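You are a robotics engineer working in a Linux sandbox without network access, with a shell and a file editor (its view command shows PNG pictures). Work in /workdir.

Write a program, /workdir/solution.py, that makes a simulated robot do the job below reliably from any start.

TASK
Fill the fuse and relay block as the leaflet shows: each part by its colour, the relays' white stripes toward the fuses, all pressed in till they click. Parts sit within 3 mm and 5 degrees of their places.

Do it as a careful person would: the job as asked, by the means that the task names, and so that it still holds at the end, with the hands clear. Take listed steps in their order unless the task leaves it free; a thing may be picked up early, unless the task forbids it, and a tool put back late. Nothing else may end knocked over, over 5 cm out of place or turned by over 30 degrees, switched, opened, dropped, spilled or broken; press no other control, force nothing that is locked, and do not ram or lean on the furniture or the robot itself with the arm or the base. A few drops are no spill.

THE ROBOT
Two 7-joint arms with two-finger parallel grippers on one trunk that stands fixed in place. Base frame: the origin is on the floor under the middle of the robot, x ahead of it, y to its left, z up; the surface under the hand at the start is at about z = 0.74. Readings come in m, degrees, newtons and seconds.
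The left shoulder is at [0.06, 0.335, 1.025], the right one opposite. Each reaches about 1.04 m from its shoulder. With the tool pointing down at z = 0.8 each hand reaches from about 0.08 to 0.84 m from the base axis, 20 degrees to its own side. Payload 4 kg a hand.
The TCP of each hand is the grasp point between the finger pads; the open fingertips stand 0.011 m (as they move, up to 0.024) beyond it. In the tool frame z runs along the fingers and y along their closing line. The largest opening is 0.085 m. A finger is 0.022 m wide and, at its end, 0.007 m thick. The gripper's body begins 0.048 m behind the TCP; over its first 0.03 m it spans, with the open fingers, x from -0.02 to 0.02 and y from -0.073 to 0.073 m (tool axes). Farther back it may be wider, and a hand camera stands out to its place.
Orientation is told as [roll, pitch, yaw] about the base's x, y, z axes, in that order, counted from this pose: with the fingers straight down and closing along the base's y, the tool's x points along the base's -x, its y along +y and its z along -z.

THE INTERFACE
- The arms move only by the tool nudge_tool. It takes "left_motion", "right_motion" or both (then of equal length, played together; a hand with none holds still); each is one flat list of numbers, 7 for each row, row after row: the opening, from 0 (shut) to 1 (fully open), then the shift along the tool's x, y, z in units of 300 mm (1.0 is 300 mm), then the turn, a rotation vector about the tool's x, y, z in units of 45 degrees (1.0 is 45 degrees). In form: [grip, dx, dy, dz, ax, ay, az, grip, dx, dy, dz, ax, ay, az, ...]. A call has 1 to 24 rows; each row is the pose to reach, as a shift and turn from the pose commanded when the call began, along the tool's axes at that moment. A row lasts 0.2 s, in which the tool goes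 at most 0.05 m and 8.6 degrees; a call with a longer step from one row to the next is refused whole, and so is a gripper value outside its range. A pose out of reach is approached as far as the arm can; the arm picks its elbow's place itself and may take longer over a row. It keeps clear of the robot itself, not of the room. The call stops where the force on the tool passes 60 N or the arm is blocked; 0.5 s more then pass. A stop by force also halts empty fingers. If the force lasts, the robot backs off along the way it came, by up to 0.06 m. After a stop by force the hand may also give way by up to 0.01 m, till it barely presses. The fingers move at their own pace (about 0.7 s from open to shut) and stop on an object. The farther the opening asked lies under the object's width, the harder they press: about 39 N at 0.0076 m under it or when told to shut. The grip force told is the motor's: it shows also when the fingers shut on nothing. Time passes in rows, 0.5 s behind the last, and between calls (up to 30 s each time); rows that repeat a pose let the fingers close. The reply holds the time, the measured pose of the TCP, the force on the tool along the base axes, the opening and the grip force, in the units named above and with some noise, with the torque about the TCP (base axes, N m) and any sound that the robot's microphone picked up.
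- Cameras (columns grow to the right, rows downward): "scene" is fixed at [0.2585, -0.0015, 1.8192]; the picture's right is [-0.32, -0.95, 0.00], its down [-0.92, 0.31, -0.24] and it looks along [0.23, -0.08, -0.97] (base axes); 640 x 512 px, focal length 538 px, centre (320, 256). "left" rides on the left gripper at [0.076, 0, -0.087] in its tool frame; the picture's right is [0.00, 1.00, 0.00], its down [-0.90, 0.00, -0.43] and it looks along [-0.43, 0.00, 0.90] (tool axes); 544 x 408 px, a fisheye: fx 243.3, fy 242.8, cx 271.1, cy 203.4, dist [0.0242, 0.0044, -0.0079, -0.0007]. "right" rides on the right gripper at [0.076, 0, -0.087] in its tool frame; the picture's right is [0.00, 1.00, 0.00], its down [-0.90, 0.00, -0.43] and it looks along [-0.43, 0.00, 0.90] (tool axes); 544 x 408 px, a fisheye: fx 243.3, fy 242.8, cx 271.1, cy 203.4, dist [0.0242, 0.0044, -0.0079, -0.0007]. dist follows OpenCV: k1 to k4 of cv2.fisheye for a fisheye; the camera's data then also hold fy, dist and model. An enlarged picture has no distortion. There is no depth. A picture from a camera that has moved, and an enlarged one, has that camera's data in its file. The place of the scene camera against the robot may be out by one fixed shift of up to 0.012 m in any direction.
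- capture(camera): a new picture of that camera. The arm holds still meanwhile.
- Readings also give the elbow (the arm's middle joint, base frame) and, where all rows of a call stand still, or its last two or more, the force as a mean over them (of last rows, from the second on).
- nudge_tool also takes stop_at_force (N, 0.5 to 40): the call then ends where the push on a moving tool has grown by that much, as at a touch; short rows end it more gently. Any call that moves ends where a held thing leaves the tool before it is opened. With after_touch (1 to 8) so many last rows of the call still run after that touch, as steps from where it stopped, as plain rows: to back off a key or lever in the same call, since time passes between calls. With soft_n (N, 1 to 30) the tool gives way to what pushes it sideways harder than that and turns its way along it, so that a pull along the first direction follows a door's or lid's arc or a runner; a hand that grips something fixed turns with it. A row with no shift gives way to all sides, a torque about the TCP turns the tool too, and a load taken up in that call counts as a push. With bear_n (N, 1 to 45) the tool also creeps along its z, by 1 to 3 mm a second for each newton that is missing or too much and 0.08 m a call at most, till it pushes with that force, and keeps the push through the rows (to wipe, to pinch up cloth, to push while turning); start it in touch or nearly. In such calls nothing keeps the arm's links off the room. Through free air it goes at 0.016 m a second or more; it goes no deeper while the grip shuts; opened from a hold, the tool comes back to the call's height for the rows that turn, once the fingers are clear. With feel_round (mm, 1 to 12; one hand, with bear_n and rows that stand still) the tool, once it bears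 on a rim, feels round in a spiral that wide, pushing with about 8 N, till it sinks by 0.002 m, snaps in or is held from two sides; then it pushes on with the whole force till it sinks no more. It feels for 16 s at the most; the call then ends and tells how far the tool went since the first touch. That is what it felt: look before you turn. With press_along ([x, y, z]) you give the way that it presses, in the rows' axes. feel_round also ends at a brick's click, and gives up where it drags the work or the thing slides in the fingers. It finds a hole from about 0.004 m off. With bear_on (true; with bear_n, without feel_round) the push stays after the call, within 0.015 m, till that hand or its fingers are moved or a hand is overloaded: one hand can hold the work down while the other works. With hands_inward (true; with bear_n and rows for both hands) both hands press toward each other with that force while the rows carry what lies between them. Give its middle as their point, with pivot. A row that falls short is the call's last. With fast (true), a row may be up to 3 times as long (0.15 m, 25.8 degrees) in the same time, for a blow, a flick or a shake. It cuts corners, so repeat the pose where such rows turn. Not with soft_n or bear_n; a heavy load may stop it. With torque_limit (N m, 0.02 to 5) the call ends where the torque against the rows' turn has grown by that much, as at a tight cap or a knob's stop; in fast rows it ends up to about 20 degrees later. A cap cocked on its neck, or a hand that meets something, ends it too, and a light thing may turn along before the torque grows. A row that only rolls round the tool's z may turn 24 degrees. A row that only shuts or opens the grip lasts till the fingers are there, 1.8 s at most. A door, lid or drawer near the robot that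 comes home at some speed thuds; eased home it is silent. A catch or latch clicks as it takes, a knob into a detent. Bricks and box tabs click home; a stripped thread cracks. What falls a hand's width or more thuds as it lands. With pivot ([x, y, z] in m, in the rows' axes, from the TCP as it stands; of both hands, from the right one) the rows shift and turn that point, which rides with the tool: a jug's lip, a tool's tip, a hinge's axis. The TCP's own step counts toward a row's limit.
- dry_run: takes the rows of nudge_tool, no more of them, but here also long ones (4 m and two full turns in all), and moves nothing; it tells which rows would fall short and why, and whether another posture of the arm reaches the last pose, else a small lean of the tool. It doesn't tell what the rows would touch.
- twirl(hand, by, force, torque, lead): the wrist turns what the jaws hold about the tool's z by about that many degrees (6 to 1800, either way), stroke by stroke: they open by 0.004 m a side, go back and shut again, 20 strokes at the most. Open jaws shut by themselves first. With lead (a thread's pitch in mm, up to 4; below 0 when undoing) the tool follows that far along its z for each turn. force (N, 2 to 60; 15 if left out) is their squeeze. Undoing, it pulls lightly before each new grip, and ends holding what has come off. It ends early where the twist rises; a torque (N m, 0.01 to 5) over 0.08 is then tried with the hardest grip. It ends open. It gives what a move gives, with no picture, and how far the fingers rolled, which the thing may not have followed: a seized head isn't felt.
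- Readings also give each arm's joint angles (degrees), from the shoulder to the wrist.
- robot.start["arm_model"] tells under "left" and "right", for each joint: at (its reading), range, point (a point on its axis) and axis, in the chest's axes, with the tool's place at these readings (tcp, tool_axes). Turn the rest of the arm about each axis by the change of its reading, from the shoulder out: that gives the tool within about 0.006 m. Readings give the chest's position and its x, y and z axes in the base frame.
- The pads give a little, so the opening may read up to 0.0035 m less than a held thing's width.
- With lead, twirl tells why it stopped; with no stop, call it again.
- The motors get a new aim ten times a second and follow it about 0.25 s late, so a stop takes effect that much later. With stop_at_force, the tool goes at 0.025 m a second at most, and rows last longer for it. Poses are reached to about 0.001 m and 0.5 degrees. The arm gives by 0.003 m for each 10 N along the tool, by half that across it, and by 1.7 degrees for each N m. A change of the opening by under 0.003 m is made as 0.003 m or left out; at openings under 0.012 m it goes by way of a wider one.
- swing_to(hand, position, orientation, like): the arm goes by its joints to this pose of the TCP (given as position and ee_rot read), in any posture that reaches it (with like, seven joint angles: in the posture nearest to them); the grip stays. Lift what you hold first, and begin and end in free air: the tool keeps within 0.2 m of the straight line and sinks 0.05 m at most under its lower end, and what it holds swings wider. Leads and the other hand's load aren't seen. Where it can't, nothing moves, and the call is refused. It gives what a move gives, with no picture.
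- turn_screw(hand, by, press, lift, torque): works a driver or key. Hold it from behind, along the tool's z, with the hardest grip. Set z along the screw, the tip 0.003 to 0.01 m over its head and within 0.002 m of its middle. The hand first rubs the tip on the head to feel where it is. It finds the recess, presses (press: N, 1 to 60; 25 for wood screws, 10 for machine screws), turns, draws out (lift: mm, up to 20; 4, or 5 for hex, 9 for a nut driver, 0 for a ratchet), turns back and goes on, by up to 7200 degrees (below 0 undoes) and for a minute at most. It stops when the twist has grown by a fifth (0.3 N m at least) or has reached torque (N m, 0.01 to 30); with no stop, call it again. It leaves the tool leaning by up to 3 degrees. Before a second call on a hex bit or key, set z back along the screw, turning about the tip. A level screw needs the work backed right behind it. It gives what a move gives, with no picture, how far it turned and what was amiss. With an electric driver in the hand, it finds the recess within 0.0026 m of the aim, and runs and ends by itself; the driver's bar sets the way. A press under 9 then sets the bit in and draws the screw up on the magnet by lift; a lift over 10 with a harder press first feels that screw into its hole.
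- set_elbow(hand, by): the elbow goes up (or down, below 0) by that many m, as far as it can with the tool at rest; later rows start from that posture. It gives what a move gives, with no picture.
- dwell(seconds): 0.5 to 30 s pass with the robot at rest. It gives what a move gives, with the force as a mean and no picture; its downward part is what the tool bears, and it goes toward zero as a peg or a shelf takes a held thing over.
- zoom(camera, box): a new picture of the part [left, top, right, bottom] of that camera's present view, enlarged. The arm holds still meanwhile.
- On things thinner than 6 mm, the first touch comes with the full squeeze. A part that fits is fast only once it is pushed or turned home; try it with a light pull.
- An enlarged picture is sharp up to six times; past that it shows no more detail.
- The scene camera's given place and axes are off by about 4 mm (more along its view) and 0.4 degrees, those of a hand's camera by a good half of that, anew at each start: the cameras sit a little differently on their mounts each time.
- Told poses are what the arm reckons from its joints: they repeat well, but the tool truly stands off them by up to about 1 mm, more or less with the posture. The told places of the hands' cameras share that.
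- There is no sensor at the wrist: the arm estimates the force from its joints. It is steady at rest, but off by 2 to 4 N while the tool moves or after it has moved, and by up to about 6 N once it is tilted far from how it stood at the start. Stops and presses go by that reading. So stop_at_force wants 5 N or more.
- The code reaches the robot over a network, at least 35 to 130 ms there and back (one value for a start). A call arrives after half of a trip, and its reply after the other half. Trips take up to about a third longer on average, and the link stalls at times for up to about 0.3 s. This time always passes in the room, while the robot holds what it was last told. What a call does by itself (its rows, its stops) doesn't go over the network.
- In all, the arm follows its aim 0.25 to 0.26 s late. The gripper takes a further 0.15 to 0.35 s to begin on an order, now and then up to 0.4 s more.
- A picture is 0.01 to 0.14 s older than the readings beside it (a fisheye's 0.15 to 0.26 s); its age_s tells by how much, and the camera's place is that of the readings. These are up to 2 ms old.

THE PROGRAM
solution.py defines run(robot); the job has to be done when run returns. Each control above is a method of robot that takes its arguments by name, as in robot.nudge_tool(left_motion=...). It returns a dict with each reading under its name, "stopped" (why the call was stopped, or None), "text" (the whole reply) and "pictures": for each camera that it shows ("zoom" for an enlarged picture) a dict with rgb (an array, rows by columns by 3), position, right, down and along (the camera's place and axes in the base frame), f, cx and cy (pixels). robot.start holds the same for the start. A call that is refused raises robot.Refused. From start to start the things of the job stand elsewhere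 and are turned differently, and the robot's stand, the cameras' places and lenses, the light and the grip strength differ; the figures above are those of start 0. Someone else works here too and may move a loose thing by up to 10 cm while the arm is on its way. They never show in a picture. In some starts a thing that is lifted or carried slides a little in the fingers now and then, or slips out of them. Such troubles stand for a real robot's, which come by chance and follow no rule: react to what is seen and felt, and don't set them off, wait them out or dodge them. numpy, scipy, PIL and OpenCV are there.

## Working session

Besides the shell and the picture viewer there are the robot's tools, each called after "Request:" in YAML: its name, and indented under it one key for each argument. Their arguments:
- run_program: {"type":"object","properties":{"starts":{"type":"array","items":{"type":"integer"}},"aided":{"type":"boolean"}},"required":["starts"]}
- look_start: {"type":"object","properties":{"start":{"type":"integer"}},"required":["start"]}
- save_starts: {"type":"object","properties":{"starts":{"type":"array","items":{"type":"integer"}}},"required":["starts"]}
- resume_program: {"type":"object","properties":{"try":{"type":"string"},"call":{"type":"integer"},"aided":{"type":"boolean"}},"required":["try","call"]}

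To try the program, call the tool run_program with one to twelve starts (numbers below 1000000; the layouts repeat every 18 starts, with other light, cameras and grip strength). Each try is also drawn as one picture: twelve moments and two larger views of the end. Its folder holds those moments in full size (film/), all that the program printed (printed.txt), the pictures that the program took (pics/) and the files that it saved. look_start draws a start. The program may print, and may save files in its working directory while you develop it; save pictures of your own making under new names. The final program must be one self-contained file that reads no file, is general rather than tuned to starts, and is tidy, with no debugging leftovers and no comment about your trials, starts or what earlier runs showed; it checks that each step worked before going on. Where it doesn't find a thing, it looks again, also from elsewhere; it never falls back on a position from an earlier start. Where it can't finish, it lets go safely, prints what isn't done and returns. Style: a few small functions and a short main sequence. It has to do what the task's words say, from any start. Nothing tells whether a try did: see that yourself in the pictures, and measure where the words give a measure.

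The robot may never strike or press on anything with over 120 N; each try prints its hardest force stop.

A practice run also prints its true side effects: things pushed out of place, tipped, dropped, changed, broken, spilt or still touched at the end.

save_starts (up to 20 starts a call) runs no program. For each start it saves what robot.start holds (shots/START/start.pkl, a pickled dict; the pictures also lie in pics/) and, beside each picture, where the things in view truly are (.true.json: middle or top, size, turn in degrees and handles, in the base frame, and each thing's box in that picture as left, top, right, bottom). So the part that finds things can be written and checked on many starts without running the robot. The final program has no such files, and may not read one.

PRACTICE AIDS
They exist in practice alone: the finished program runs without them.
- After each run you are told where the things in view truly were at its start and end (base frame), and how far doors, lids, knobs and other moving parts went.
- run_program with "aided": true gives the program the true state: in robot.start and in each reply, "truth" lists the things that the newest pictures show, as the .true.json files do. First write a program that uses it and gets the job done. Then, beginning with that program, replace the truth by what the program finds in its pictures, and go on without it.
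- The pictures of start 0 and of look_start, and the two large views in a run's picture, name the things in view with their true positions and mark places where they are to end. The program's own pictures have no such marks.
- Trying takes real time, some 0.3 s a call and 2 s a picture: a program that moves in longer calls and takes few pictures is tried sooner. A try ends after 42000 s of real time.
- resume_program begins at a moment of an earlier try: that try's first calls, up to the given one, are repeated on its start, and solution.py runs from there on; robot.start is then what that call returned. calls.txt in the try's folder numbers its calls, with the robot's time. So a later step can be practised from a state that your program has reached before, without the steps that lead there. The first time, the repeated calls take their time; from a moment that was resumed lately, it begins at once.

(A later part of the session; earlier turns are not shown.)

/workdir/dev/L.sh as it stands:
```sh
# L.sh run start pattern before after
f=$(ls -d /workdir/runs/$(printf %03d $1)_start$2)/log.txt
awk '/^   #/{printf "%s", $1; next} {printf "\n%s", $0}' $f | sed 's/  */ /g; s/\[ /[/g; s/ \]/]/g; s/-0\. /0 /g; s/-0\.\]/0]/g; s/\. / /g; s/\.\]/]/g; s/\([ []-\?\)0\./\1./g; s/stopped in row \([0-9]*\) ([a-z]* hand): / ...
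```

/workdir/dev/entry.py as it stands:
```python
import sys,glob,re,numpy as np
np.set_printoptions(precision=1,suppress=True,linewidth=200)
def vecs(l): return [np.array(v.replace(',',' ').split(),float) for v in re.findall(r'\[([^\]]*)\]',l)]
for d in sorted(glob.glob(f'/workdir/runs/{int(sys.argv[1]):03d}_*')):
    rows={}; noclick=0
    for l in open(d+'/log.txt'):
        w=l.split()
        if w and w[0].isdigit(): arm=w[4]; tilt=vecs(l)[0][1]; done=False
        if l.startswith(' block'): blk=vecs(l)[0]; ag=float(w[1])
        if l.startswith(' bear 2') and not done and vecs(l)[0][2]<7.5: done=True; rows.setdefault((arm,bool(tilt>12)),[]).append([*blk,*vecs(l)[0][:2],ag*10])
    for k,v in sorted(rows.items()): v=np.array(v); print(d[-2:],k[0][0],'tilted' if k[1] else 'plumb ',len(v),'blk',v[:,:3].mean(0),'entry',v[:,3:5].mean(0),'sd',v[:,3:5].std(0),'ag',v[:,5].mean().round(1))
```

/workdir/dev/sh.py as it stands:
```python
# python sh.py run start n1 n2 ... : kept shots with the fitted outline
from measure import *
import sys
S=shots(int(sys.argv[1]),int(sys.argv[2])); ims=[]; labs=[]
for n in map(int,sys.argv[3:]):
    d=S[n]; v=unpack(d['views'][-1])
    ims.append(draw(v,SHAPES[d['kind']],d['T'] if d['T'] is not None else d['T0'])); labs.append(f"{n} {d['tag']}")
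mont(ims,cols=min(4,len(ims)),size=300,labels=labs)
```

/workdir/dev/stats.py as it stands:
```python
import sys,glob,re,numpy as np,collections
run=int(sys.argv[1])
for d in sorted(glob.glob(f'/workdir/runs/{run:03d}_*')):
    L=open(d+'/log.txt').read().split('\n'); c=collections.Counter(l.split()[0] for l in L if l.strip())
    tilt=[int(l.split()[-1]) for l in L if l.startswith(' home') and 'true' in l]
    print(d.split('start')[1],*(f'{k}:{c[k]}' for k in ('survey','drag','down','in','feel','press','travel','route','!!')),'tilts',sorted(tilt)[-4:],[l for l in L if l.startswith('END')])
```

Request:
run_program:
  starts: [82,83,84,85,86,87,88,89]
  aided: true

```text
start 82: the program ran to its end; ended at 1783 s after 1127 calls; force stops 0; side effects: none; picture: runs/019_start82/film.png
truly, at the start (base frame, m): black cube relay middle [0.593, 0.331, 0.754], turned -171.0 degrees; blue cube relay middle [0.787, 0.257, 0.754], turned 104.0 degrees; grey cube relay middle [0.585, 0.205, 0.766], turned -90.0 degrees; black cube relay middle [0.641, 0.205, 0.766], turned -90.0 degrees; blue cube relay middle [0.713, 0.051, 0.754], turned -136.0 degrees; yellow blade fuse middle [0.585, -0.365, 0.763], turned -90.0 degrees; red blade fuse middle [0.641, -0.421, 0.763], turned -90.0 degrees; green blade fuse middle [0.699, -0.173, 0.744], turned -174.0 degrees; orange blade fuse middle [0.647, -0.516, 0.744], turned 65.0 degrees; yellow blade fuse middle [0.731, -0.362, 0.744], turned -45.0 degrees; blue blade fuse middle [0.585, -0.309, 0.763], turned -90.0 degrees; green cartridge fuse middle [0.469, -0.438, 0.747], turned -10.0 degrees; pink cartridge fuse middle [0.553, 0.101, 0.749], turned -169.0 degrees; yellow cartridge fuse middle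 [0.477, 0.111, 0.747], turned 40.0 degrees; pink cartridge fuse middle [0.47, -0.282, 0.747], turned -14.0 degrees; red cartridge fuse middle [0.481, -0.387, 0.747], turned 75.0 degrees
truly, at the end (base frame, m): black cube relay middle [0.641, 0.036, 0.793], turned -90.0 degrees; blue cube relay middle [0.641, -0.148, 0.793], turned -90.0 degrees; grey cube relay middle [0.641, -0.056, 0.793], turned -90.0 degrees; black cube relay middle [0.641, -0.102, 0.793], turned -91.0 degrees; blue cube relay middle [0.641, -0.01, 0.793], turned -90.0 degrees; yellow blade fuse middle [0.585, -0.113, 0.79], turned -90.0 degrees; red blade fuse middle [0.585, 0.001, 0.79], turned -90.0 degrees; green blade fuse middle [0.585, -0.037, 0.79], turned 90.0 degrees; orange blade fuse middle [0.585, -0.075, 0.79], turned -90.0 degrees; yellow blade fuse middle [0.585, 0.039, 0.79], turned -90.0 degrees; blue blade fuse middle [0.585, -0.151, 0.79], turned -90.0 degrees; green cartridge fuse middle [0.531, 0.036, 0.789], turned 90.0 degrees; pink cartridge fuse middle [0.531, -0.102, 0.789], turned 90.0 degrees; yellow cartridge fuse middle [0.531, -0.056, 0.789], turned 89.0 degrees; pink cartridge fuse middle [0.531, -0.01, 0.789], turned 91.0 degrees; red cartridge fuse middle [0.531, -0.148, 0.789], turned 90.0 degrees
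no hold on the brown plug

start 83: the program ran to its end; ended at 1686 s after 1047 calls; force stops 0; side effects: none; picture: runs/019_start83/film.png
truly, at the start (base frame, m): black cube relay middle [0.635, 0.411, 0.766], turned -90.0 degrees; blue cube relay middle [0.782, 0.391, 0.754], turned 93.0 degrees; grey cube relay middle [0.635, 0.355, 0.766], turned -90.0 degrees; black cube relay middle [0.691, 0.355, 0.766], turned -90.0 degrees; blue cube relay middle [0.787, 0.202, 0.754], turned 63.0 degrees; yellow blade fuse middle [0.588, -0.186, 0.763], turned -72.0 degrees; red blade fuse middle [0.84, -0.308, 0.744], turned 175.0 degrees; green blade fuse middle [0.786, -0.152, 0.744], turned 47.0 degrees; orange blade fuse middle [0.613, -0.356, 0.744], turned 128.0 degrees; yellow blade fuse middle [0.641, -0.168, 0.763], turned -72.0 degrees; blue blade fuse middle [0.571, -0.133, 0.763], turned -72.0 degrees; green cartridge fuse middle [0.541, -0.337, 0.747], turned -31.0 degrees; pink cartridge fuse middle [0.669, 0.241, 0.747], turned -25.0 degrees; yellow cartridge fuse middle [0.51, 0.323, 0.749], turned -174.0 degrees; pink cartridge fuse middle [0.525, -0.165, 0.765], turned -24.0 degrees; red cartridge fuse middle [0.529, -0.241, 0.765], turned 167.0 degrees
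truly, at the end (base frame, m): black cube relay middle [0.691, 0.186, 0.793], turned -90.0 degrees; blue cube relay middle [0.691, 0.14, 0.793], turned -90.0 degrees; grey cube relay middle [0.691, 0.094, 0.793], turned -90.0 degrees; black cube relay middle [0.691, 0.048, 0.793], turned -90.0 degrees; blue cube relay middle [0.691, 0.002, 0.793], turned -90.0 degrees; yellow blade fuse middle [0.635, 0.189, 0.79], turned 90.0 degrees; red blade fuse middle [0.635, 0.151, 0.79], turned -90.0 degrees; green blade fuse middle [0.635, 0.113, 0.79], turned -90.0 degrees; orange blade fuse middle [0.635, 0.075, 0.79], turned -90.0 degrees; yellow blade fuse middle [0.635, 0.037, 0.79], turned 90.0 degrees; blue blade fuse middle [0.635, -0.001, 0.79], turned 90.0 degrees; green cartridge fuse middle [0.581, 0.186, 0.789], turned 90.0 degrees; pink cartridge fuse middle [0.581, 0.14, 0.789], turned 88.0 degrees; yellow cartridge fuse middle [0.581, 0.094, 0.789], turned 90.0 degrees; pink cartridge fuse middle [0.581, 0.048, 0.789], turned 90.0 degrees; red cartridge fuse middle [0.581, 0.002, 0.789], turned 91.0 degrees
out of reach

start 84: the program ran to its end; ended at 1806 s after 1105 calls; force stops 0; side effects: none; picture: runs/019_start84/film.png
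truly, at the start (base frame, m): black cube relay middle [0.559, 0.386, 0.766], turned -95.0 degrees; blue cube relay middle [0.85, 0.242, 0.754], turned -173.0 degrees; grey cube relay middle [0.554, 0.33, 0.766], turned -95.0 degrees; black cube relay middle [0.61, 0.325, 0.766], turned -95.0 degrees; blue cube relay middle [0.722, 0.253, 0.754], turned -171.0 degrees; yellow blade fuse middle [0.484, -0.28, 0.763], turned -91.0 degrees; red blade fuse middle [0.801, -0.317, 0.744], turned 19.0 degrees; green blade fuse middle [0.693, -0.158, 0.744], turned -7.0 degrees; orange blade fuse middle [0.483, -0.336, 0.763], turned -91.0 degrees; yellow blade fuse middle [0.54, -0.282, 0.763], turned -91.0 degrees; blue blade fuse middle [0.449, -0.065, 0.744], turned -38.0 degrees; green cartridge fuse middle [0.374, -0.305, 0.754], turned -85.0 degrees; pink cartridge fuse middle [0.611, 0.197, 0.747], turned -176.0 degrees; yellow cartridge fuse middle [0.492, 0.299, 0.765], turned 103.0 degrees; pink cartridge fuse middle [0.488, -0.144, 0.747], turned 10.0 degrees; red cartridge fuse middle [0.426, -0.227, 0.765], turned 58.0 degrees
truly, at the end (base frame, m): black cube relay middle [0.641, -0.002, 0.793], turned -90.0 degrees; blue cube relay middle [0.641, -0.048, 0.793], turned -90.0 degrees; grey cube relay middle [0.641, 0.044, 0.793], turned -90.0 degrees; black cube relay middle [0.641, 0.136, 0.793], turned -90.0 degrees; blue cube relay middle [0.641, 0.09, 0.793], turned -90.0 degrees; yellow blade fuse middle [0.585, -0.013, 0.79], turned -90.0 degrees; red blade fuse middle [0.585, 0.101, 0.79], turned -90.0 degrees; green blade fuse middle [0.585, 0.063, 0.79], turned 90.0 degrees; orange blade fuse middle [0.585, 0.025, 0.79], turned -90.0 degrees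; yellow blade fuse middle [0.585, 0.139, 0.79], turned 90.0 degrees; blue blade fuse middle [0.585, -0.051, 0.79], turned -90.0 degrees; green cartridge fuse middle [0.531, 0.136, 0.789], turned 90.0 degrees; pink cartridge fuse middle [0.531, 0.09, 0.789], turned 91.0 degrees; yellow cartridge fuse middle [0.531, 0.044, 0.789], turned 90.0 degrees; pink cartridge fuse middle [0.531, -0.002, 0.789], turned 91.0 degrees; red cartridge fuse middle [0.531, -0.048, 0.789], turned 91.0 degrees
no hold on the green blade
Not done: the brown plug in socket 2 of its row.

start 85: the program ran to its end; ended at 2465 s after 1479 calls; force stops 0; side effects: none; picture: runs/019_start85/film.png
truly, at the start (base frame, m): black cube relay middle [0.649, 0.342, 0.754], turned -135.0 degrees; blue cube relay middle [0.796, 0.152, 0.754], turned -94.0 degrees; grey cube relay middle [0.585, 0.205, 0.766], turned -90.0 degrees; black cube relay middle [0.712, 0.213, 0.754], turned 104.0 degrees; blue cube relay middle [0.641, 0.149, 0.766], turned -90.0 degrees; yellow blade fuse middle [0.585, -0.365, 0.763], turned -90.0 degrees; red blade fuse middle [0.491, -0.518, 0.744], turned 167.0 degrees; green blade fuse middle [0.687, -0.271, 0.744], turned 131.0 degrees; orange blade fuse middle [0.598, -0.534, 0.744], turned -133.0 degrees; yellow blade fuse middle [0.693, -0.342, 0.744], turned 109.0 degrees; blue blade fuse middle [0.461, -0.171, 0.744], turned 118.0 degrees; green cartridge fuse middle [0.52, -0.448, 0.765], turned 103.0 degrees; pink cartridge fuse middle [0.589, 0.138, 0.765], turned -167.0 degrees; yellow cartridge fuse middle [0.472, 0.123, 0.747], turned 94.0 degrees; pink cartridge fuse middle [0.524, -0.263, 0.754], turned 167.0 degrees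; red cartridge fuse middle [0.456, -0.331, 0.747], turned 156.0 degrees
truly, at the end (base frame, m): black cube relay middle [0.641, -0.102, 0.793], turned -90.0 degrees; blue cube relay middle [0.641, -0.148, 0.793], turned -90.0 degrees; grey cube relay middle [0.641, -0.056, 0.793], turned -90.0 degrees; black cube relay middle [0.641, 0.035, 0.793], turned -90.0 degrees; blue cube relay middle [0.641, -0.01, 0.793], turned -90.0 degrees; yellow blade fuse middle [0.585, -0.113, 0.79], turned -90.0 degrees; red blade fuse middle [0.585, 0.001, 0.79], turned 90.0 degrees; green blade fuse middle [0.585, -0.037, 0.79], turned 90.0 degrees; orange blade fuse middle [0.585, -0.075, 0.79], turned -90.0 degrees; yellow blade fuse middle [0.585, 0.039, 0.79], turned 90.0 degrees; blue blade fuse middle [0.585, -0.151, 0.79], turned 90.0 degrees; green cartridge fuse middle [0.531, 0.036, 0.789], turned 90.0 degrees; pink cartridge fuse middle [0.531, -0.01, 0.789], turned 90.0 degrees; yellow cartridge fuse middle [0.531, -0.056, 0.788], turned -90.0 degrees; pink cartridge fuse middle [0.531, -0.102, 0.789], turned -91.0 degrees; red cartridge fuse middle [0.531, -0.148, 0.789], turned 90.0 degrees
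the blue relay slipped out
the red blade slipped out
the green blade slipped out
the blue blade slipped out
the yellow cartridge slipped out

start 86: the program ran to its end; ended at 1523 s after 1001 calls; force stops 0; side effects: wj cartridge is still touched; pressed on wj grey with the arm or base; picture: runs/019_start86/film.png
truly, at the start (base frame, m): black cube relay middle [0.672, 0.402, 0.766], turned -78.0 degrees; blue cube relay middle [0.727, 0.413, 0.766], turned -78.0 degrees; grey cube relay middle [0.683, 0.347, 0.766], turned -78.0 degrees; black cube relay middle [0.738, 0.358, 0.766], turned -78.0 degrees; blue cube relay middle [0.768, 0.188, 0.754], turned 103.0 degrees; yellow blade fuse middle [0.63, -0.258, 0.763], turned -86.0 degrees; red blade fuse middle [0.766, -0.43, 0.744], turned 81.0 degrees; green blade fuse middle [0.681, -0.198, 0.763], turned -86.0 degrees; orange blade fuse middle [0.605, -0.396, 0.744], turned 110.0 degrees; yellow blade fuse middle [0.685, -0.254, 0.763], turned -86.0 degrees; blue blade fuse middle [0.625, -0.202, 0.763], turned -86.0 degrees; green cartridge fuse middle [0.529, -0.326, 0.754], turned -79.0 degrees; pink cartridge fuse middle [0.696, 0.274, 0.765], turned -41.0 degrees; yellow cartridge fuse middle [0.483, 0.231, 0.747], turned -29.0 degrees; pink cartridge fuse middle [0.533, -0.244, 0.758], turned -114.0 degrees; red cartridge fuse middle [0.574, -0.262, 0.772], turned -86.0 degrees
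truly, at the end (base frame, m): black cube relay middle [0.691, 0.136, 0.793], turned -90.0 degrees; blue cube relay middle [0.691, -0.049, 0.793], turned -90.0 degrees; grey cube relay middle [0.691, 0.044, 0.793], turned -90.0 degrees; black cube relay middle [0.691, -0.002, 0.793], turned -90.0 degrees; blue cube relay middle [0.691, 0.09, 0.793], turned -90.0 degrees; yellow blade fuse middle [0.635, -0.013, 0.79], turned 90.0 degrees; red blade fuse middle [0.635, 0.101, 0.79], turned -90.0 degrees; green blade fuse middle [0.635, 0.063, 0.79], turned -90.0 degrees; orange blade fuse middle [0.635, 0.025, 0.79], turned -90.0 degrees; yellow blade fuse middle [0.635, 0.139, 0.79], turned -90.0 degrees; blue blade fuse middle [0.635, -0.051, 0.79], turned -90.0 degrees; green cartridge fuse middle [0.581, 0.135, 0.789], turned -90.0 degrees; pink cartridge fuse middle [0.157, 0.381, 1.025], turned 135.0 degrees; yellow cartridge fuse middle [0.483, 0.231, 0.747], turned -29.0 degrees; pink cartridge fuse middle [0.533, -0.244, 0.758], turned -115.0 degrees; red cartridge fuse middle [0.574, -0.263, 0.772], turned -86.0 degrees
out of reach
the green blade sits badly in the fingers
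the pink cartridge does not find its socket
it found no way there; nothing moved
it found no way there; nothing moved
it found no way there; nothing moved
it found no way there; nothing moved
it found no way there; nothing moved
it found no way there; nothing moved
it found no way there; nothing moved
it found no way there; nothing moved
it found no way there; nothing moved
it found no way there; nothing moved
it found no way there; nothing moved
it found no way there; nothing moved
it found no way there; nothing moved
it found no way there; nothing moved
it found no way there; nothing moved
it found no way there; nothing moved
it found no way there; nothing moved
it found no way there; nothing moved
it found no way there; nothing moved
it found no way there; nothing moved
Not done: the pink cartridge in socket 2 of its row.
Not done: the yellow cartridge in socket 3 of its row.
Not done: the pink cartridge in socket 4 of its row.
Not done: the red cartridge in socket 5 of its row.
Not done: the white plug in socket 1 of its row.
Not done: the brown plug in socket 2 of its row.

start 87: the program ran to its end; ended at 2117 s after 1267 calls; force stops 0; side effects: none; picture: runs/019_start87/film.png
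truly, at the start (base frame, m): black cube relay middle [0.577, 0.419, 0.754], turned -59.0 degrees; blue cube relay middle [0.641, 0.361, 0.766], turned -90.0 degrees; grey cube relay middle [0.585, 0.305, 0.766], turned -90.0 degrees; black cube relay middle [0.641, 0.305, 0.766], turned -90.0 degrees; blue cube relay middle [0.701, 0.171, 0.754], turned 11.0 degrees; yellow blade fuse middle [0.585, -0.265, 0.763], turned -90.0 degrees; red blade fuse middle [0.668, -0.387, 0.744], turned 137.0 degrees; green blade fuse middle [0.76, -0.171, 0.744], turned -3.0 degrees; orange blade fuse middle [0.585, -0.321, 0.763], turned -90.0 degrees; yellow blade fuse middle [0.641, -0.265, 0.763], turned -90.0 degrees; blue blade fuse middle [0.462, -0.071, 0.744], turned -178.0 degrees; green cartridge fuse middle [0.521, -0.297, 0.765], turned 121.0 degrees; pink cartridge fuse middle [0.6, 0.188, 0.747], turned -84.0 degrees; yellow cartridge fuse middle [0.452, 0.23, 0.747], turned 117.0 degrees; pink cartridge fuse middle [0.559, -0.144, 0.749], turned 93.0 degrees; red cartridge fuse middle [0.475, -0.23, 0.747], turned 11.0 degrees
truly, at the end (base frame, m): black cube relay middle [0.641, 0.136, 0.793], turned -90.0 degrees; blue cube relay middle [0.641, 0.09, 0.793], turned -90.0 degrees; grey cube relay middle [0.641, 0.044, 0.793], turned -90.0 degrees; black cube relay middle [0.641, -0.002, 0.793], turned -90.0 degrees; blue cube relay middle [0.641, -0.048, 0.793], turned -91.0 degrees; yellow blade fuse middle [0.585, 0.139, 0.79], turned 90.0 degrees; red blade fuse middle [0.585, 0.101, 0.79], turned -90.0 degrees; green blade fuse middle [0.585, 0.063, 0.79], turned -90.0 degrees; orange blade fuse middle [0.585, 0.025, 0.79], turned -90.0 degrees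; yellow blade fuse middle [0.585, -0.013, 0.79], turned -90.0 degrees; blue blade fuse middle [0.585, -0.051, 0.79], turned -90.0 degrees; green cartridge fuse middle [0.531, 0.136, 0.789], turned 90.0 degrees; pink cartridge fuse middle [0.531, 0.09, 0.789], turned -89.0 degrees; yellow cartridge fuse middle [0.531, 0.044, 0.789], turned 91.0 degrees; pink cartridge fuse middle [0.531, -0.002, 0.789], turned -92.0 degrees; red cartridge fuse middle [0.531, -0.048, 0.789], turned 91.0 degrees
the green cartridge is not home
48.2 is not a number from 1 to 45

start 88: the program ran to its end; ended at 2571 s after 1767 calls; force stops 0; side effects: none; picture: runs/019_start88/film.png
truly, at the start (base frame, m): black cube relay middle [0.564, 0.39, 0.754], turned 17.0 degrees; blue cube relay middle [0.598, 0.331, 0.766], turned -102.0 degrees; grey cube relay middle [0.531, 0.288, 0.766], turned -102.0 degrees; black cube relay middle [0.844, 0.242, 0.754], turned 82.0 degrees; blue cube relay middle [0.699, 0.136, 0.754], turned -39.0 degrees; yellow blade fuse middle [0.585, -0.265, 0.763], turned -90.0 degrees; red blade fuse middle [0.711, -0.202, 0.744], turned 111.0 degrees; green blade fuse middle [0.696, -0.067, 0.744], turned -178.0 degrees; orange blade fuse middle [0.694, -0.394, 0.744], turned -31.0 degrees; yellow blade fuse middle [0.717, -0.308, 0.744], turned 61.0 degrees; blue blade fuse middle [0.603, -0.144, 0.744], turned 0.0 degrees; green cartridge fuse middle [0.483, -0.309, 0.747], turned 102.0 degrees; pink cartridge fuse middle [0.536, 0.187, 0.758], turned 123.0 degrees; yellow cartridge fuse middle [0.403, 0.23, 0.749], turned 163.0 degrees; pink cartridge fuse middle [0.556, -0.196, 0.765], turned -74.0 degrees; red cartridge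 fuse middle [0.546, -0.244, 0.765], turned -39.0 degrees
truly, at the end (base frame, m): black cube relay middle [0.641, 0.136, 0.793], turned -90.0 degrees; blue cube relay middle [0.641, 0.09, 0.793], turned -90.0 degrees; grey cube relay middle [0.641, 0.044, 0.793], turned -90.0 degrees; black cube relay middle [0.641, -0.002, 0.793], turned -90.0 degrees; blue cube relay middle [0.641, -0.048, 0.793], turned -90.0 degrees; yellow blade fuse middle [0.585, -0.013, 0.79], turned -90.0 degrees; red blade fuse middle [0.585, 0.101, 0.79], turned 90.0 degrees; green blade fuse middle [0.585, 0.063, 0.79], turned -90.0 degrees; orange blade fuse middle [0.585, 0.025, 0.79], turned -90.0 degrees; yellow blade fuse middle [0.585, 0.139, 0.79], turned -90.0 degrees; blue blade fuse middle [0.585, -0.051, 0.79], turned -90.0 degrees; green cartridge fuse middle [0.531, 0.136, 0.789], turned 91.0 degrees; pink cartridge fuse middle [0.531, -0.002, 0.789], turned -91.0 degrees; yellow cartridge fuse middle [0.531, 0.044, 0.788], turned 90.0 degrees; pink cartridge fuse middle [0.531, 0.09, 0.789], turned -92.0 degrees; red cartridge fuse middle [0.531, -0.048, 0.789], turned 90.0 degrees
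the black relay slipped out
the green cartridge is gone
the green cartridge is gone
the green cartridge is gone
the green cartridge is gone
the green cartridge is gone
the green cartridge is gone
the green cartridge is gone
the green cartridge slipped out

start 89: the program ran to its end; ended at 1787 s after 1071 calls; force stops 0; side effects: none; picture: runs/019_start89/film.png
truly, at the start (base frame, m): black cube relay middle [0.585, 0.411, 0.766], turned -90.0 degrees; blue cube relay middle [0.741, 0.433, 0.754], turned -73.0 degrees; grey cube relay middle [0.585, 0.355, 0.766], turned -90.0 degrees; black cube relay middle [0.721, 0.31, 0.754], turned -1.0 degrees; blue cube relay middle [0.726, 0.233, 0.754], turned -125.0 degrees; yellow blade fuse middle [0.585, -0.215, 0.763], turned -90.0 degrees; red blade fuse middle [0.745, -0.319, 0.744], turned -114.0 degrees; green blade fuse middle [0.709, -0.12, 0.744], turned -108.0 degrees; orange blade fuse middle [0.424, -0.275, 0.744], turned 129.0 degrees; yellow blade fuse middle [0.786, -0.211, 0.744], turned 169.0 degrees; blue blade fuse middle [0.469, 0.018, 0.744], turned 114.0 degrees; green cartridge fuse middle [0.509, -0.318, 0.749], turned -158.0 degrees; pink cartridge fuse middle [0.589, 0.245, 0.747], turned -160.0 degrees; yellow cartridge fuse middle [0.491, 0.265, 0.749], turned -164.0 degrees; pink cartridge fuse middle [0.483, -0.149, 0.747], turned -178.0 degrees; red cartridge fuse middle [0.484, -0.222, 0.747], turned 159.0 degrees
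truly, at the end (base frame, m): black cube relay middle [0.641, 0.048, 0.793], turned -90.0 degrees; blue cube relay middle [0.641, 0.14, 0.793], turned -90.0 degrees; grey cube relay middle [0.641, 0.094, 0.793], turned -90.0 degrees; black cube relay middle [0.641, 0.186, 0.793], turned -89.0 degrees; blue cube relay middle [0.641, 0.001, 0.793], turned -90.0 degrees; yellow blade fuse middle [0.585, 0.037, 0.79], turned -90.0 degrees; red blade fuse middle [0.585, 0.151, 0.79], turned -90.0 degrees; green blade fuse middle [0.585, 0.113, 0.79], turned -90.0 degrees; orange blade fuse middle [0.585, 0.075, 0.79], turned -90.0 degrees; yellow blade fuse middle [0.585, 0.189, 0.79], turned -90.0 degrees; blue blade fuse middle [0.585, -0.001, 0.79], turned -90.0 degrees; green cartridge fuse middle [0.531, 0.186, 0.789], turned 90.0 degrees; pink cartridge fuse middle [0.531, 0.14, 0.789], turned 90.0 degrees; yellow cartridge fuse middle [0.531, 0.094, 0.789], turned 91.0 degrees; pink cartridge fuse middle [0.531, 0.048, 0.788], turned 90.0 degrees; red cartridge fuse middle [0.531, 0.002, 0.789], turned 90.0 degrees
```

```bash
cd /workdir/dev; python stats.py 19; python entry.py 19; W=200 bash L.sh 19 86 "does not find its socket" 30 14 1
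```

```text
82 survey:2 drag:0 down:27 in:18 feel:0 press:72 travel:0 route:0 !!:1 tilts [2, 2, 2, 4] ['END 18 1783.2 258MB 207s']
83 survey:2 drag:0 down:23 in:18 feel:0 press:68 travel:0 route:0 !!:1 tilts [1, 1, 1, 4] ['END 18 1685.5 265MB 266s']
84 survey:2 drag:0 down:22 in:17 feel:0 press:68 travel:0 route:40 !!:2 tilts [1, 1, 1, 2] ['END 17 1805.7 257MB 264s']
85 survey:6 drag:0 down:31 in:18 feel:0 press:72 travel:3 route:0 !!:5 tilts [1, 2, 6, 6] ['END 18 2464.6 256MB 473s']
86 survey:3 drag:0 down:18 in:16 feel:3 press:44 travel:40 route:54 !!:29 tilts [1, 2, 3, 4] ['END 12 1522.7 256MB 305s']
87 survey:3 drag:0 down:29 in:20 feel:0 press:76 travel:1 route:1 !!:2 tilts [2, 2, 3, 4] ['END 18 2117.3 268MB 299s']
88 survey:10 drag:0 down:29 in:19 feel:0 press:72 travel:1 route:0 !!:9 tilts [1, 2, 3, 5] ['END 18 2571.4 267MB 869s']
89 survey:1 drag:0 down:27 in:18 feel:0 press:72 travel:0 route:0 !!:0 tilts [2, 2, 3, 6] ['END 18 1787.0 263MB 164s']
82 l plumb  2 blk [ 0.8  0.7 -0. ] entry [-0.6 -0.2] sd [0.  0.1] ag 8.7
82 l tilted 4 blk [ 0.8  0.4 -0.6] entry [-0.4  0.2] sd [0.4 0.3] ag 8.8
82 r plumb  3 blk [-0.7 -0.7  0.2] entry [-0.1 -0.3] sd [0.3 0.4] ag 9.1
82 r tilted 9 blk [-0.4 -0.6  0.2] entry [-0.2 -0.4] sd [0.4 0.5] ag 8.8
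83 l plumb  2 blk [0.6 0.  0.3] entry [-0.8  0.4] sd [0.1 0.1] ag 9.1
83 l tilted 5 blk [-0.1 -0.1  0. ] entry [-0.3  0. ] sd [0.2 0.4] ag 9.3
83 r plumb  2 blk [ 0.1 -0.9 -0.1] entry [-0.6 -0.1] sd [0. 0.] ag 9.7
83 r tilted 8 blk [ 0.9 -0.3 -0.3] entry [-0.1 -0.4] sd [0.4 0.4] ag 8.7
84 l plumb  3 blk [ 0.1 -0.5  0.4] entry [-0.5  0.2] sd [0.2 0.3] ag 9.4
84 l tilted 3 blk [ 0.1 -0.3  0.4] entry [ 0.1 -0.1] sd [0.3 0.2] ag 8.6
84 r plumb  2 blk [0.1 0.3 0.6] entry [ 0.3 -0.2] sd [0.  0.1] ag 9.4
84 r tilted 9 blk [ 0.3 -0.5  0.5] entry [-0.2 -0.2] sd [0.3 0.3] ag 8.8
85 l plumb  1 blk [-0.3  0.5 -0.3] entry [-0.3 -0.2] sd [0. 0.] ag 9.5
85 l tilted 4 blk [ 0.1  0.2 -0.3] entry [-0.1  0.3] sd [0.6 0.3] ag 9.0
85 r plumb  2 blk [ 0.1 -0.2  0.1] entry [-0.3 -0.1] sd [0.1 0.1] ag 9.5
85 r tilted 10 blk [ 0.1 -0.  -0. ] entry [-0.3 -0.4] sd [0.3 0.6] ag 8.8
86 l plumb  2 blk [0.9 0.3 0.2] entry [-0.1  0. ] sd [0.1 0.3] ag 8.4
86 l tilted 3 blk [ 0.6  0.  -0.1] entry [-0.3  0.4] sd [0.1 0.3] ag 8.9
86 r plumb  2 blk [-0.3  0.6 -0.1] entry [-0.2 -0.2] sd [0.9 0. ] ag 9.5
86 r tilted 5 blk [-1.3  0.7 -0.3] entry [-0.5  0.6] sd [0.5 1.4] ag 8.9
87 l plumb  3 blk [-0.2 -0.2  0.5] entry [-0.1  0.3] sd [0.2 0.2] ag 9.3
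87 l tilted 6 blk [-0.3 -0.1  0.2] entry [-0.2 -0.1] sd [0.2 0.6] ag 8.7
87 r plumb  3 blk [0.3 0.2 0.4] entry [ 0.1 -0.1] sd [0.  0.3] ag 9.3
87 r tilted 7 blk [0.5 0.3 0.2] entry [ 0.  -0.5] sd [0.6 0.4] ag 8.7
88 l plumb  3 blk [0.1 0.8 0.4] entry [-0.3  0.1] sd [0.3 0.3] ag 9.2
88 l tilted 7 blk [0.3 0.8 0.2] entry [-0.2 -0. ] sd [0.4 1.1] ag 9.0
88 r plumb  1 blk [ 0.4  0.2 -0.2] entry [-0.1 -0.6] sd [0. 0.] ag 7.7
88 r tilted 8 blk [ 0.6  0.7 -0.1] entry [-0.4 -0.2] sd [0.3 0.6] ag 8.6
89 l plumb  2 blk [0.3 0.4 0.4] entry [-0.4  0.5] sd [0.4 0. ] ag 9.4
89 l tilted 3 blk [-1.1  0.1 -0.1] entry [-0.2 -0.1] sd [0.  0.3] ag 8.9
89 r plumb  1 blk [-0.3  0.   0. ] entry [-0.2  0.3] sd [0. 0.] ag 9.2
89 r tilted 11 blk [-0.5  0.2  0.1] entry [-0.2 -0.3] sd [0.6 0.7] ag 8.9
 press 10 [1.1 .1 .6] [.2 -.3 -.3] [0 -1 10] 0
 press 20 [.9 0 .5] [.6 -.7 -.2] [0 1 19] 0
 press 32 [.7 -.1 .4] [.8 -1.2 -.2] [-1 -2 31] 0
 press 45 [.9 0 .9] [1.2 -1.7 -.2] [0 0 4] 0
 home 329 .88 [-1.5 -.6 -.3] [1.9 .3 .5] true [1.1 -.4 .5] -90.0 3#79
1406 pink cartridge 1 left y [27, 67] [.695 .274 .765] [.58 .089 .788]
 seen pink cartridge 508 .87 [-.3 .9 -.1] [-3.1 2.3 -1.2]#80
 down False [0 .8 -.7] [.1 -.1 -.2] [.7 .6 .2] .0279
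 held 339 .95 [.4 -1 .9] [-.1 -3.6 -.6] .0179#81
 block .69 [1.2 .1 -.2] [0 0 0] 9#82
 held 315 .92 [.5 -.1 -1] [-77 1.1 162.3] .0179#83
 in [-3.3 -10.6 46.4] [71.8 .4 .1] [0 1 -1] 0
 bear 8 [-2.7 -8.7 48.2] [71.9 .2 .5] [0 0 0] 0
 bear 15 [-2.5 -6.7 50.4] [72.1 -.1 1.1] [1 0 -1] 0
 eased [-1.8 -4.5 51.9] [72.1 -.2 1.5] [1 0 -1] 0
 held 426 .93 [-1.5 -.1 1] [-.3 -4.6 .6] .0179#84
 held 435 .94 [.1 -.2 -.6] [-.7 .3 1.3] .0179#85
 in [-2.3 17.7 89.3] [62.4 3.7 6.8] [0 1 -1] 0
 feel [-1.9 20.3 90.5] [62.7 3.5 7.3] [0 -2 -1] 0
 bear 8 [-2 22.9 104.6] [62.9 3.3 8] [0 0 -2] 0
 bear 15 [-4.3 25.6 96] [63 2.9 8.6] [0 0 -1] 0
 eased [-4.3 27.8 98.3] [63.1 2.7 9.1] [0 0 -2] 0
 held 430 .91 [.6 .2 .2] [.2 2.6 -.3] .0179#86
 held 439 .9 [0 -.1 -.7] [-.1 -3.8 -.2] .0179#87
 in [-3.6 53.9 122.1] [53.6 4.4 13] [-1 0 0] 0
 feel [-3.5 56.5 123.9] [53.8 4.1 13.5] [-1 -1 -1] 0
 bear 8 [-4.6 58.4 126.7] [53.8 3.8 14.2] [0 1 0] 0
 bear 15 [-5.1 60.5 129.2] [53.9 3.5 14.6] [-1 0 0] 0
 eased [-5.8 62.5 132.3] [53.9 3 15.3] [0 1 0] 0
 held 433 .86 [-.4 0 .5] [.2 2.5 -.4] .0179#88
!! the pink cartridge does not find its socket
route [.556 -.098 .556 -.098 .528 .017 .528 -.099 .528 -.114 .528 -.114 .528 .02 .528 -.088]
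travel fell behind [.074 .442 1.037] [336.2 -91.9 -221.7] [16.8 -21.1 141.9] [31.2 101.5 52.2 132.7 13.5 79.7 -73.7] [-68 96 -13 109 -60 87 -105]
route [.528 .02 .528 .02 .806 .02 .444 .02 .528 .02 .528 .02 .778 .02 .472 .02]
travel fell behind [.178 .38 1.009] [232.1 -29.9 -193.7] [7.9 -10.9 120.5] [33.8 110.5 78.2 111.9 8.3 108.7 -29.5] [-68 96 -13 109 -60 87 -105]
!! it found no way there; nothing moved
route [.222 .005 .222 .005 .694 .02 .556 -.033 .222 .02 .222 .02 .667 .02 .556 .019]
travel fell behind [.178 .38 1.009] [232.1 -680.1 -193.7] [0 .2 80] [33.7 110.3 78.1 111.9 8.3 108.7 -29.5] [34 102 -24 64 -117 94 -128]
route [.222 .005 .222 .005 .694 .02 .556 -.033 .222 .02 .222 .02 .667 .02 .556 .019]
travel fell behind [.178 .38 1.009] [232.1 -680.1 -193.7] [0 .2 80] [33.7 110.3 78.1 111.9 8.3 108.7 -29.5] [34 102 -24 64 -117 94 -128]
!! it found no way there; nothing moved
route [.222 .005 .222 .005 .694 .02 .556 -.034 .222 .02 .222 .02 .667 .02 .556 .019]
travel fell behind [.178 .38 1.009] [232.1 -680.1 -193.7] [0 -.1 79.9] [33.7 110.4 78.1 111.9 8.3 108.7 -29.5] [34 102 -24 64 -116 94 -127]
route [.222 .005 .222 .005 .694 .02 .556 -.033 .222 .02 .222 .02 .667 .02 .556 .019]
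travel fell behind [.178 .38 1.009] [232.1 -680.1 -193.7] [0 0 80] [33.7 110.3 78.1 111.9 8.3 108.7 -29.5] [34 102 -24 64 -116 94 -127]
```

View /workdir/runs/019_start86/film.png

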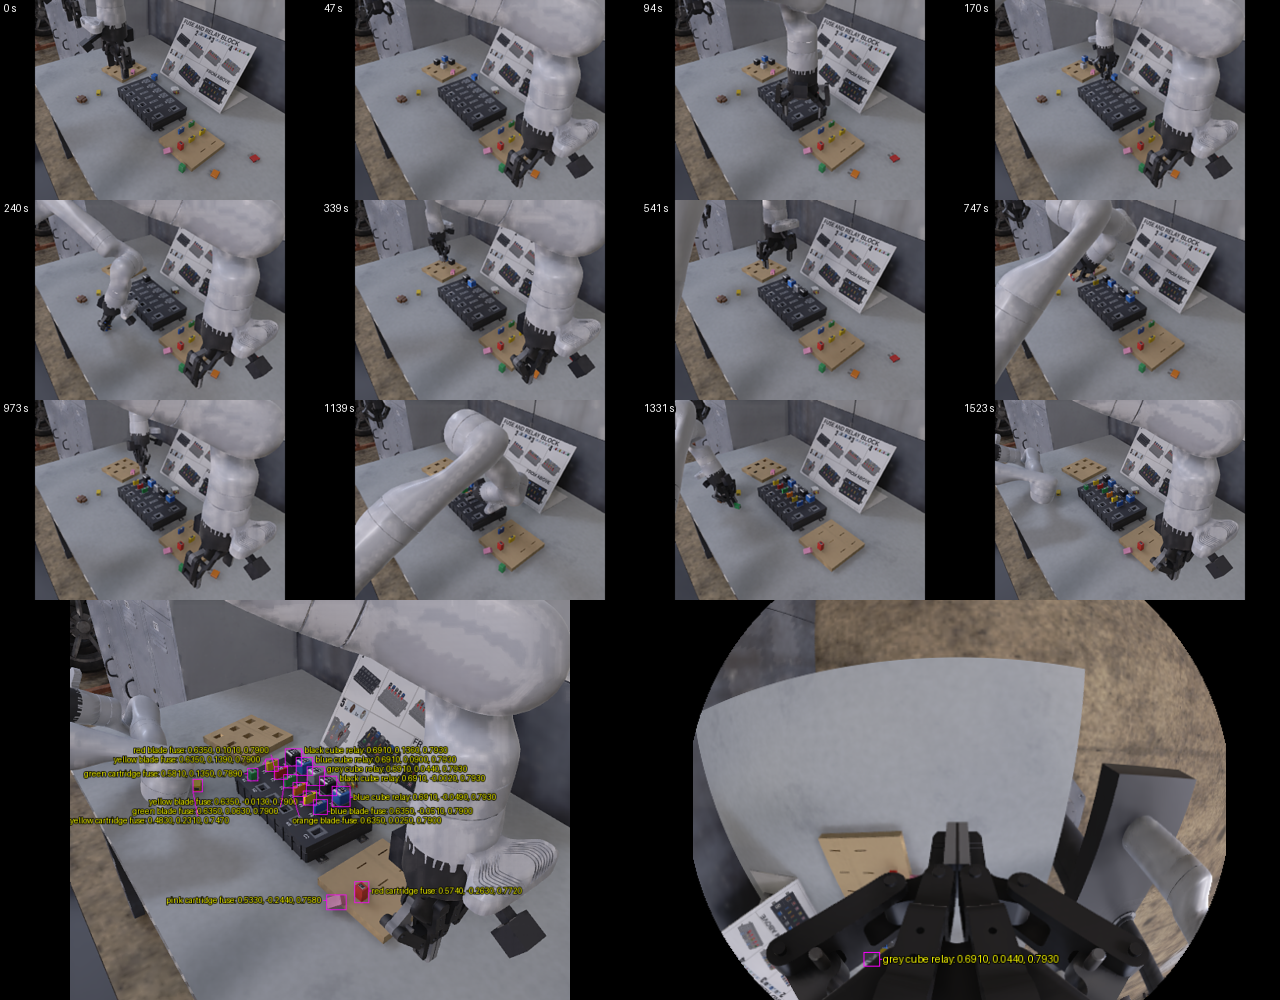

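```bash
cd /workdir/dev; python sh.py 19 86 80 81 83 84; grep -h "cartridge.* 1[67][0-9]\.\|held.*[ -]1[0-9][0-9]\." /workdir/runs/019_*/log.txt | cut -c1-120 | head -30
```

```text
travel stopped in row 9 (right hand): the held thing left the tool; the comma [ 0.47 -0.39  0.9 ] [-60.1 290.1 -97.3] [ 
travel stopped in row 11 (right hand): the held thing left the tool; the comm [ 0.598 -0.218  0.899] [-184.8  120.   -95
 held 315 0.92 [ 0.5 -0.1 -1. ] [-77.    1.1 162.3] 0.0179
 held 250 0.93 [-2.4  0.2  3.4] [   2.6 -179.2    4.5] 0.0148
travel stopped in row 4 (left hand): the held thing left the tool; the comman [0.793 0.2   0.901] [-390.3 -348.   -94.8]
 held 104 0.85 [ 2.   0.4 -4.1] [-157.3   -0.9   87.2] 0.0179
```

View /workdir/pics/z0.png

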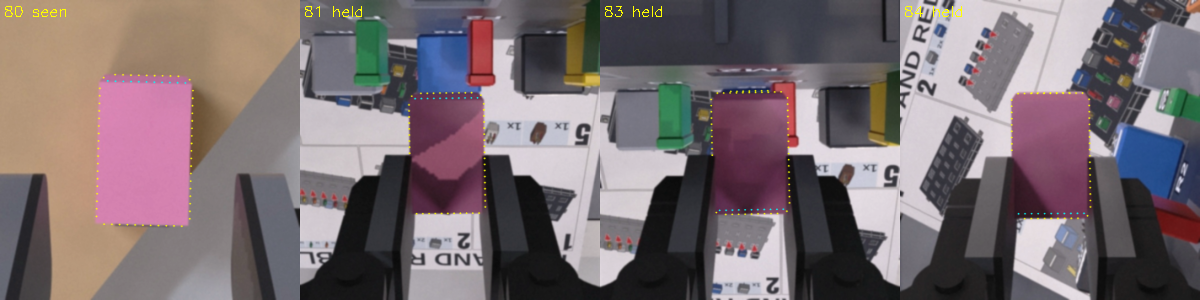

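```bash
cd /workdir/dev; tail -n 12 /workdir/runs/019_start84/log.txt | cut -c1-150; echo; bash L.sh 19 87 "is not home" 26 0;  bash L.sh 19 87 "is not a number" 20 4
```

```text
1781 brown plug 1 left x [7, 8] [0.693 0.171 0.75 ] [0.41 0.   0.75]
route [1.    0.02  0.028 0.02  1.    0.02  0.028 0.02  1.    0.02  0.167 0.02  1.    0.02  0.111 0.02 ]
route [1.    0.02  0.028 0.02  1.    0.02  0.028 0.02  1.    0.02  0.167 0.02  1.    0.02  0.111 0.02 ]
 seen brown plug 434 0.9 [-0.3  0.1 -0.3] [0.1 0.1 0. ]
   #115
1790 brown plug 1 left x [7, 8] [0.692 0.171 0.75 ] [0.41 0.   0.75]
route [1.    0.02  0.028 0.02  1.    0.02  0.028 0.02  0.472 0.02  0.167 0.02  1.    0.02  0.111 0.02 ]
route [1.    0.02  0.028 0.02  1.    0.02  0.028 0.02  0.556 0.02  0.167 0.02  1.    0.02  0.111 0.02 ]
 seen brown plug 448 0.88 [0.  0.1 0.1] [-0.1 -0.   0. ]
   #116
!! Not done: the brown plug in socket 2 of its row.
END 17 1805.7 257MB 264s

 press 10 [-.4 -.2 .9] [.5 -.5 .2] [0 -1 10] 0
 press 20 [-.6 -.1 .8] [.5 -.8 .1] [0 -2 20] 0
 press 32 [-.8 -.4 .1] [.9 -1.4 .1] [1 0 32] 0
 press 45 [-1 -.4 .1] [1.1 -1.9 0] [0 -1 45] 0
 home 477 .86 [.3 .2 -.1] [.3 -.1 .1] true [-.3 .1 -6] -90.0 0#61
1047 green cartridge 0 right y [38, 53] [.522 -.298 .765] [.531 .136 .789]
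 seen green cartridge 283 .84 [-1.2 -.1 -.2] [-.6 .1 .1]#62
 down False [0 -.2 -.7] [0 -.2 -.3] [-1.4 .9 -.5] .0281
 held 329 .88 [-2.1 .7 2.9] [.6 -1.5 .5] .0179#63
 block .88 [.3 0 1] [0 0 -.1] 1
 held 362 .88 [-.5 -.4 .8] [.2 -.4 .1] .0179#64
 in [.4 .1 6.7] [0 .3 -.4] [1 1 -1] 0
 bear 8 [1.2 .2 -.2] [.3 -.4 -.4] [3 2 7] 0
 bear 15 [1.3 .3 -.5] [.4 -1 -.4] [1 0 16] 0
 bear 22 [1.3 .3 -1.3] [.7 -1.4 -.4] [0 0 23] 0
 bear 30 [1.2 .2 -2] [.9 -2.1 -.4] [0 0 32] 0
 eased [1.3 .2 -2.3] [0 0 -.4] [0 1 5] 0
 held 294 .86 [.1 .2 .4] [-.2 .9 -.3] .0179#65
 home 274 .79 [-.4 0 1.5] [2.6 -3 .6] true [-1.1 .1 3.5] 89.0 3#66
 before True False
 touch [.4 -.4 6.2] [.1 -.2 -.1] [-2 -1 2]
 press 10 [.5 -.5 6] [.3 -.7 0] [-1 -2 10] 0
 press 20 [.1 -3.2 3.3] [.5 -1.1 -.1] [-1 -3 19] 0
 press 32 [.3 -3.4 3.1] [.9 -1.7 -.2] [-1 -2 32] 0
 press 45 [1 -3.4 3.6] [1.1 -2 -.2] [-1 -2 0] 0
 home 367 .89 [.4 -.7 1.7] [3.4 0 .2] true [-.1 -.9 1.5] 90.0 4#67
!! the green cartridge is not home
 press 20 [.1 -3.2 3.3] [.5 -1.1 -.1] [-1 -3 19] 0
 press 32 [.3 -3.4 3.1] [.9 -1.7 -.2] [-1 -2 32] 0
 press 45 [1 -3.4 3.6] [1.1 -2 -.2] [-1 -2 0] 0
 home 367 .89 [.4 -.7 1.7] [3.4 0 .2] true [-.1 -.9 1.5] 90.0 4#67
!! the green cartridge is not home
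survey missing [] 261MB 216s [585.199 43.926 785.004] .05
1169 green cartridge 0 left x [52, 38] [.531 .135 .8] [.41 0 .749]
 seen green cartridge 321 .83 [-.2 2.2 .1] [5.3 -2.4 1.2]#68
 down False [-.1 -.1 -.1] [0 .1 .2] [2.5 -.6 .5] .0255
 held 441 .96 [5 0 10.4] [-.2 7.7 .3] .0152#69
 set False [.2 -.3 .4] [.2 .4 -.1] [.6 .5 1.4]
1239 green cartridge 0 left x [60, 30] [.41 0 .749] [.531 .136 .789]
 seen green cartridge 423 .83 [.4 .7 -.1] [-1.9 1.3 .3]#70
 down False [.5 0 .1] [0 -.1 .3] [-3.3 2.1 1.7] .0236
 held 273 .76 [2.6 .2 -3.4] [-1.3 -2.7 1] .0148#71
 block .89 [.4 .5 .5] [0 0 -.1] 1
 held 250 .93 [-2.4 .2 3.4] [2.6 -179.2 4.5] .0148#72
 in [2.7 10.5 24.7] [-74.1 .3 -1.8] [1 -2 2] 0
 bear 8 [4.3 12.6 32.5] [-70.4 1.1 -2.5] [-5 6 -18] 0
 bear 15 [4.3 12.6 32.6] [-70.4 1 -2.5] [-5 6 -17] 0
!! 48.2 is not a number from 1 to 45
route [.389 .02 .389 .02 .306 .02 .111 .02 .333 .02 .333 .02 .389 .02 .111 .02]
travel None [.408 .137 .804] [1.9 -11.8 11] [-4.7 -1 -1.1] [93.3 93.6 59.6 79 1.4 82.8 -118.4] [75 76 20 78 34 91 -150]
survey missing [] 268MB 274s [585.199 43.926 785.004] .05
1340 green cartridge 0 left x [29, 60] [.416 .134 .749] [.531 .136 .789]
```

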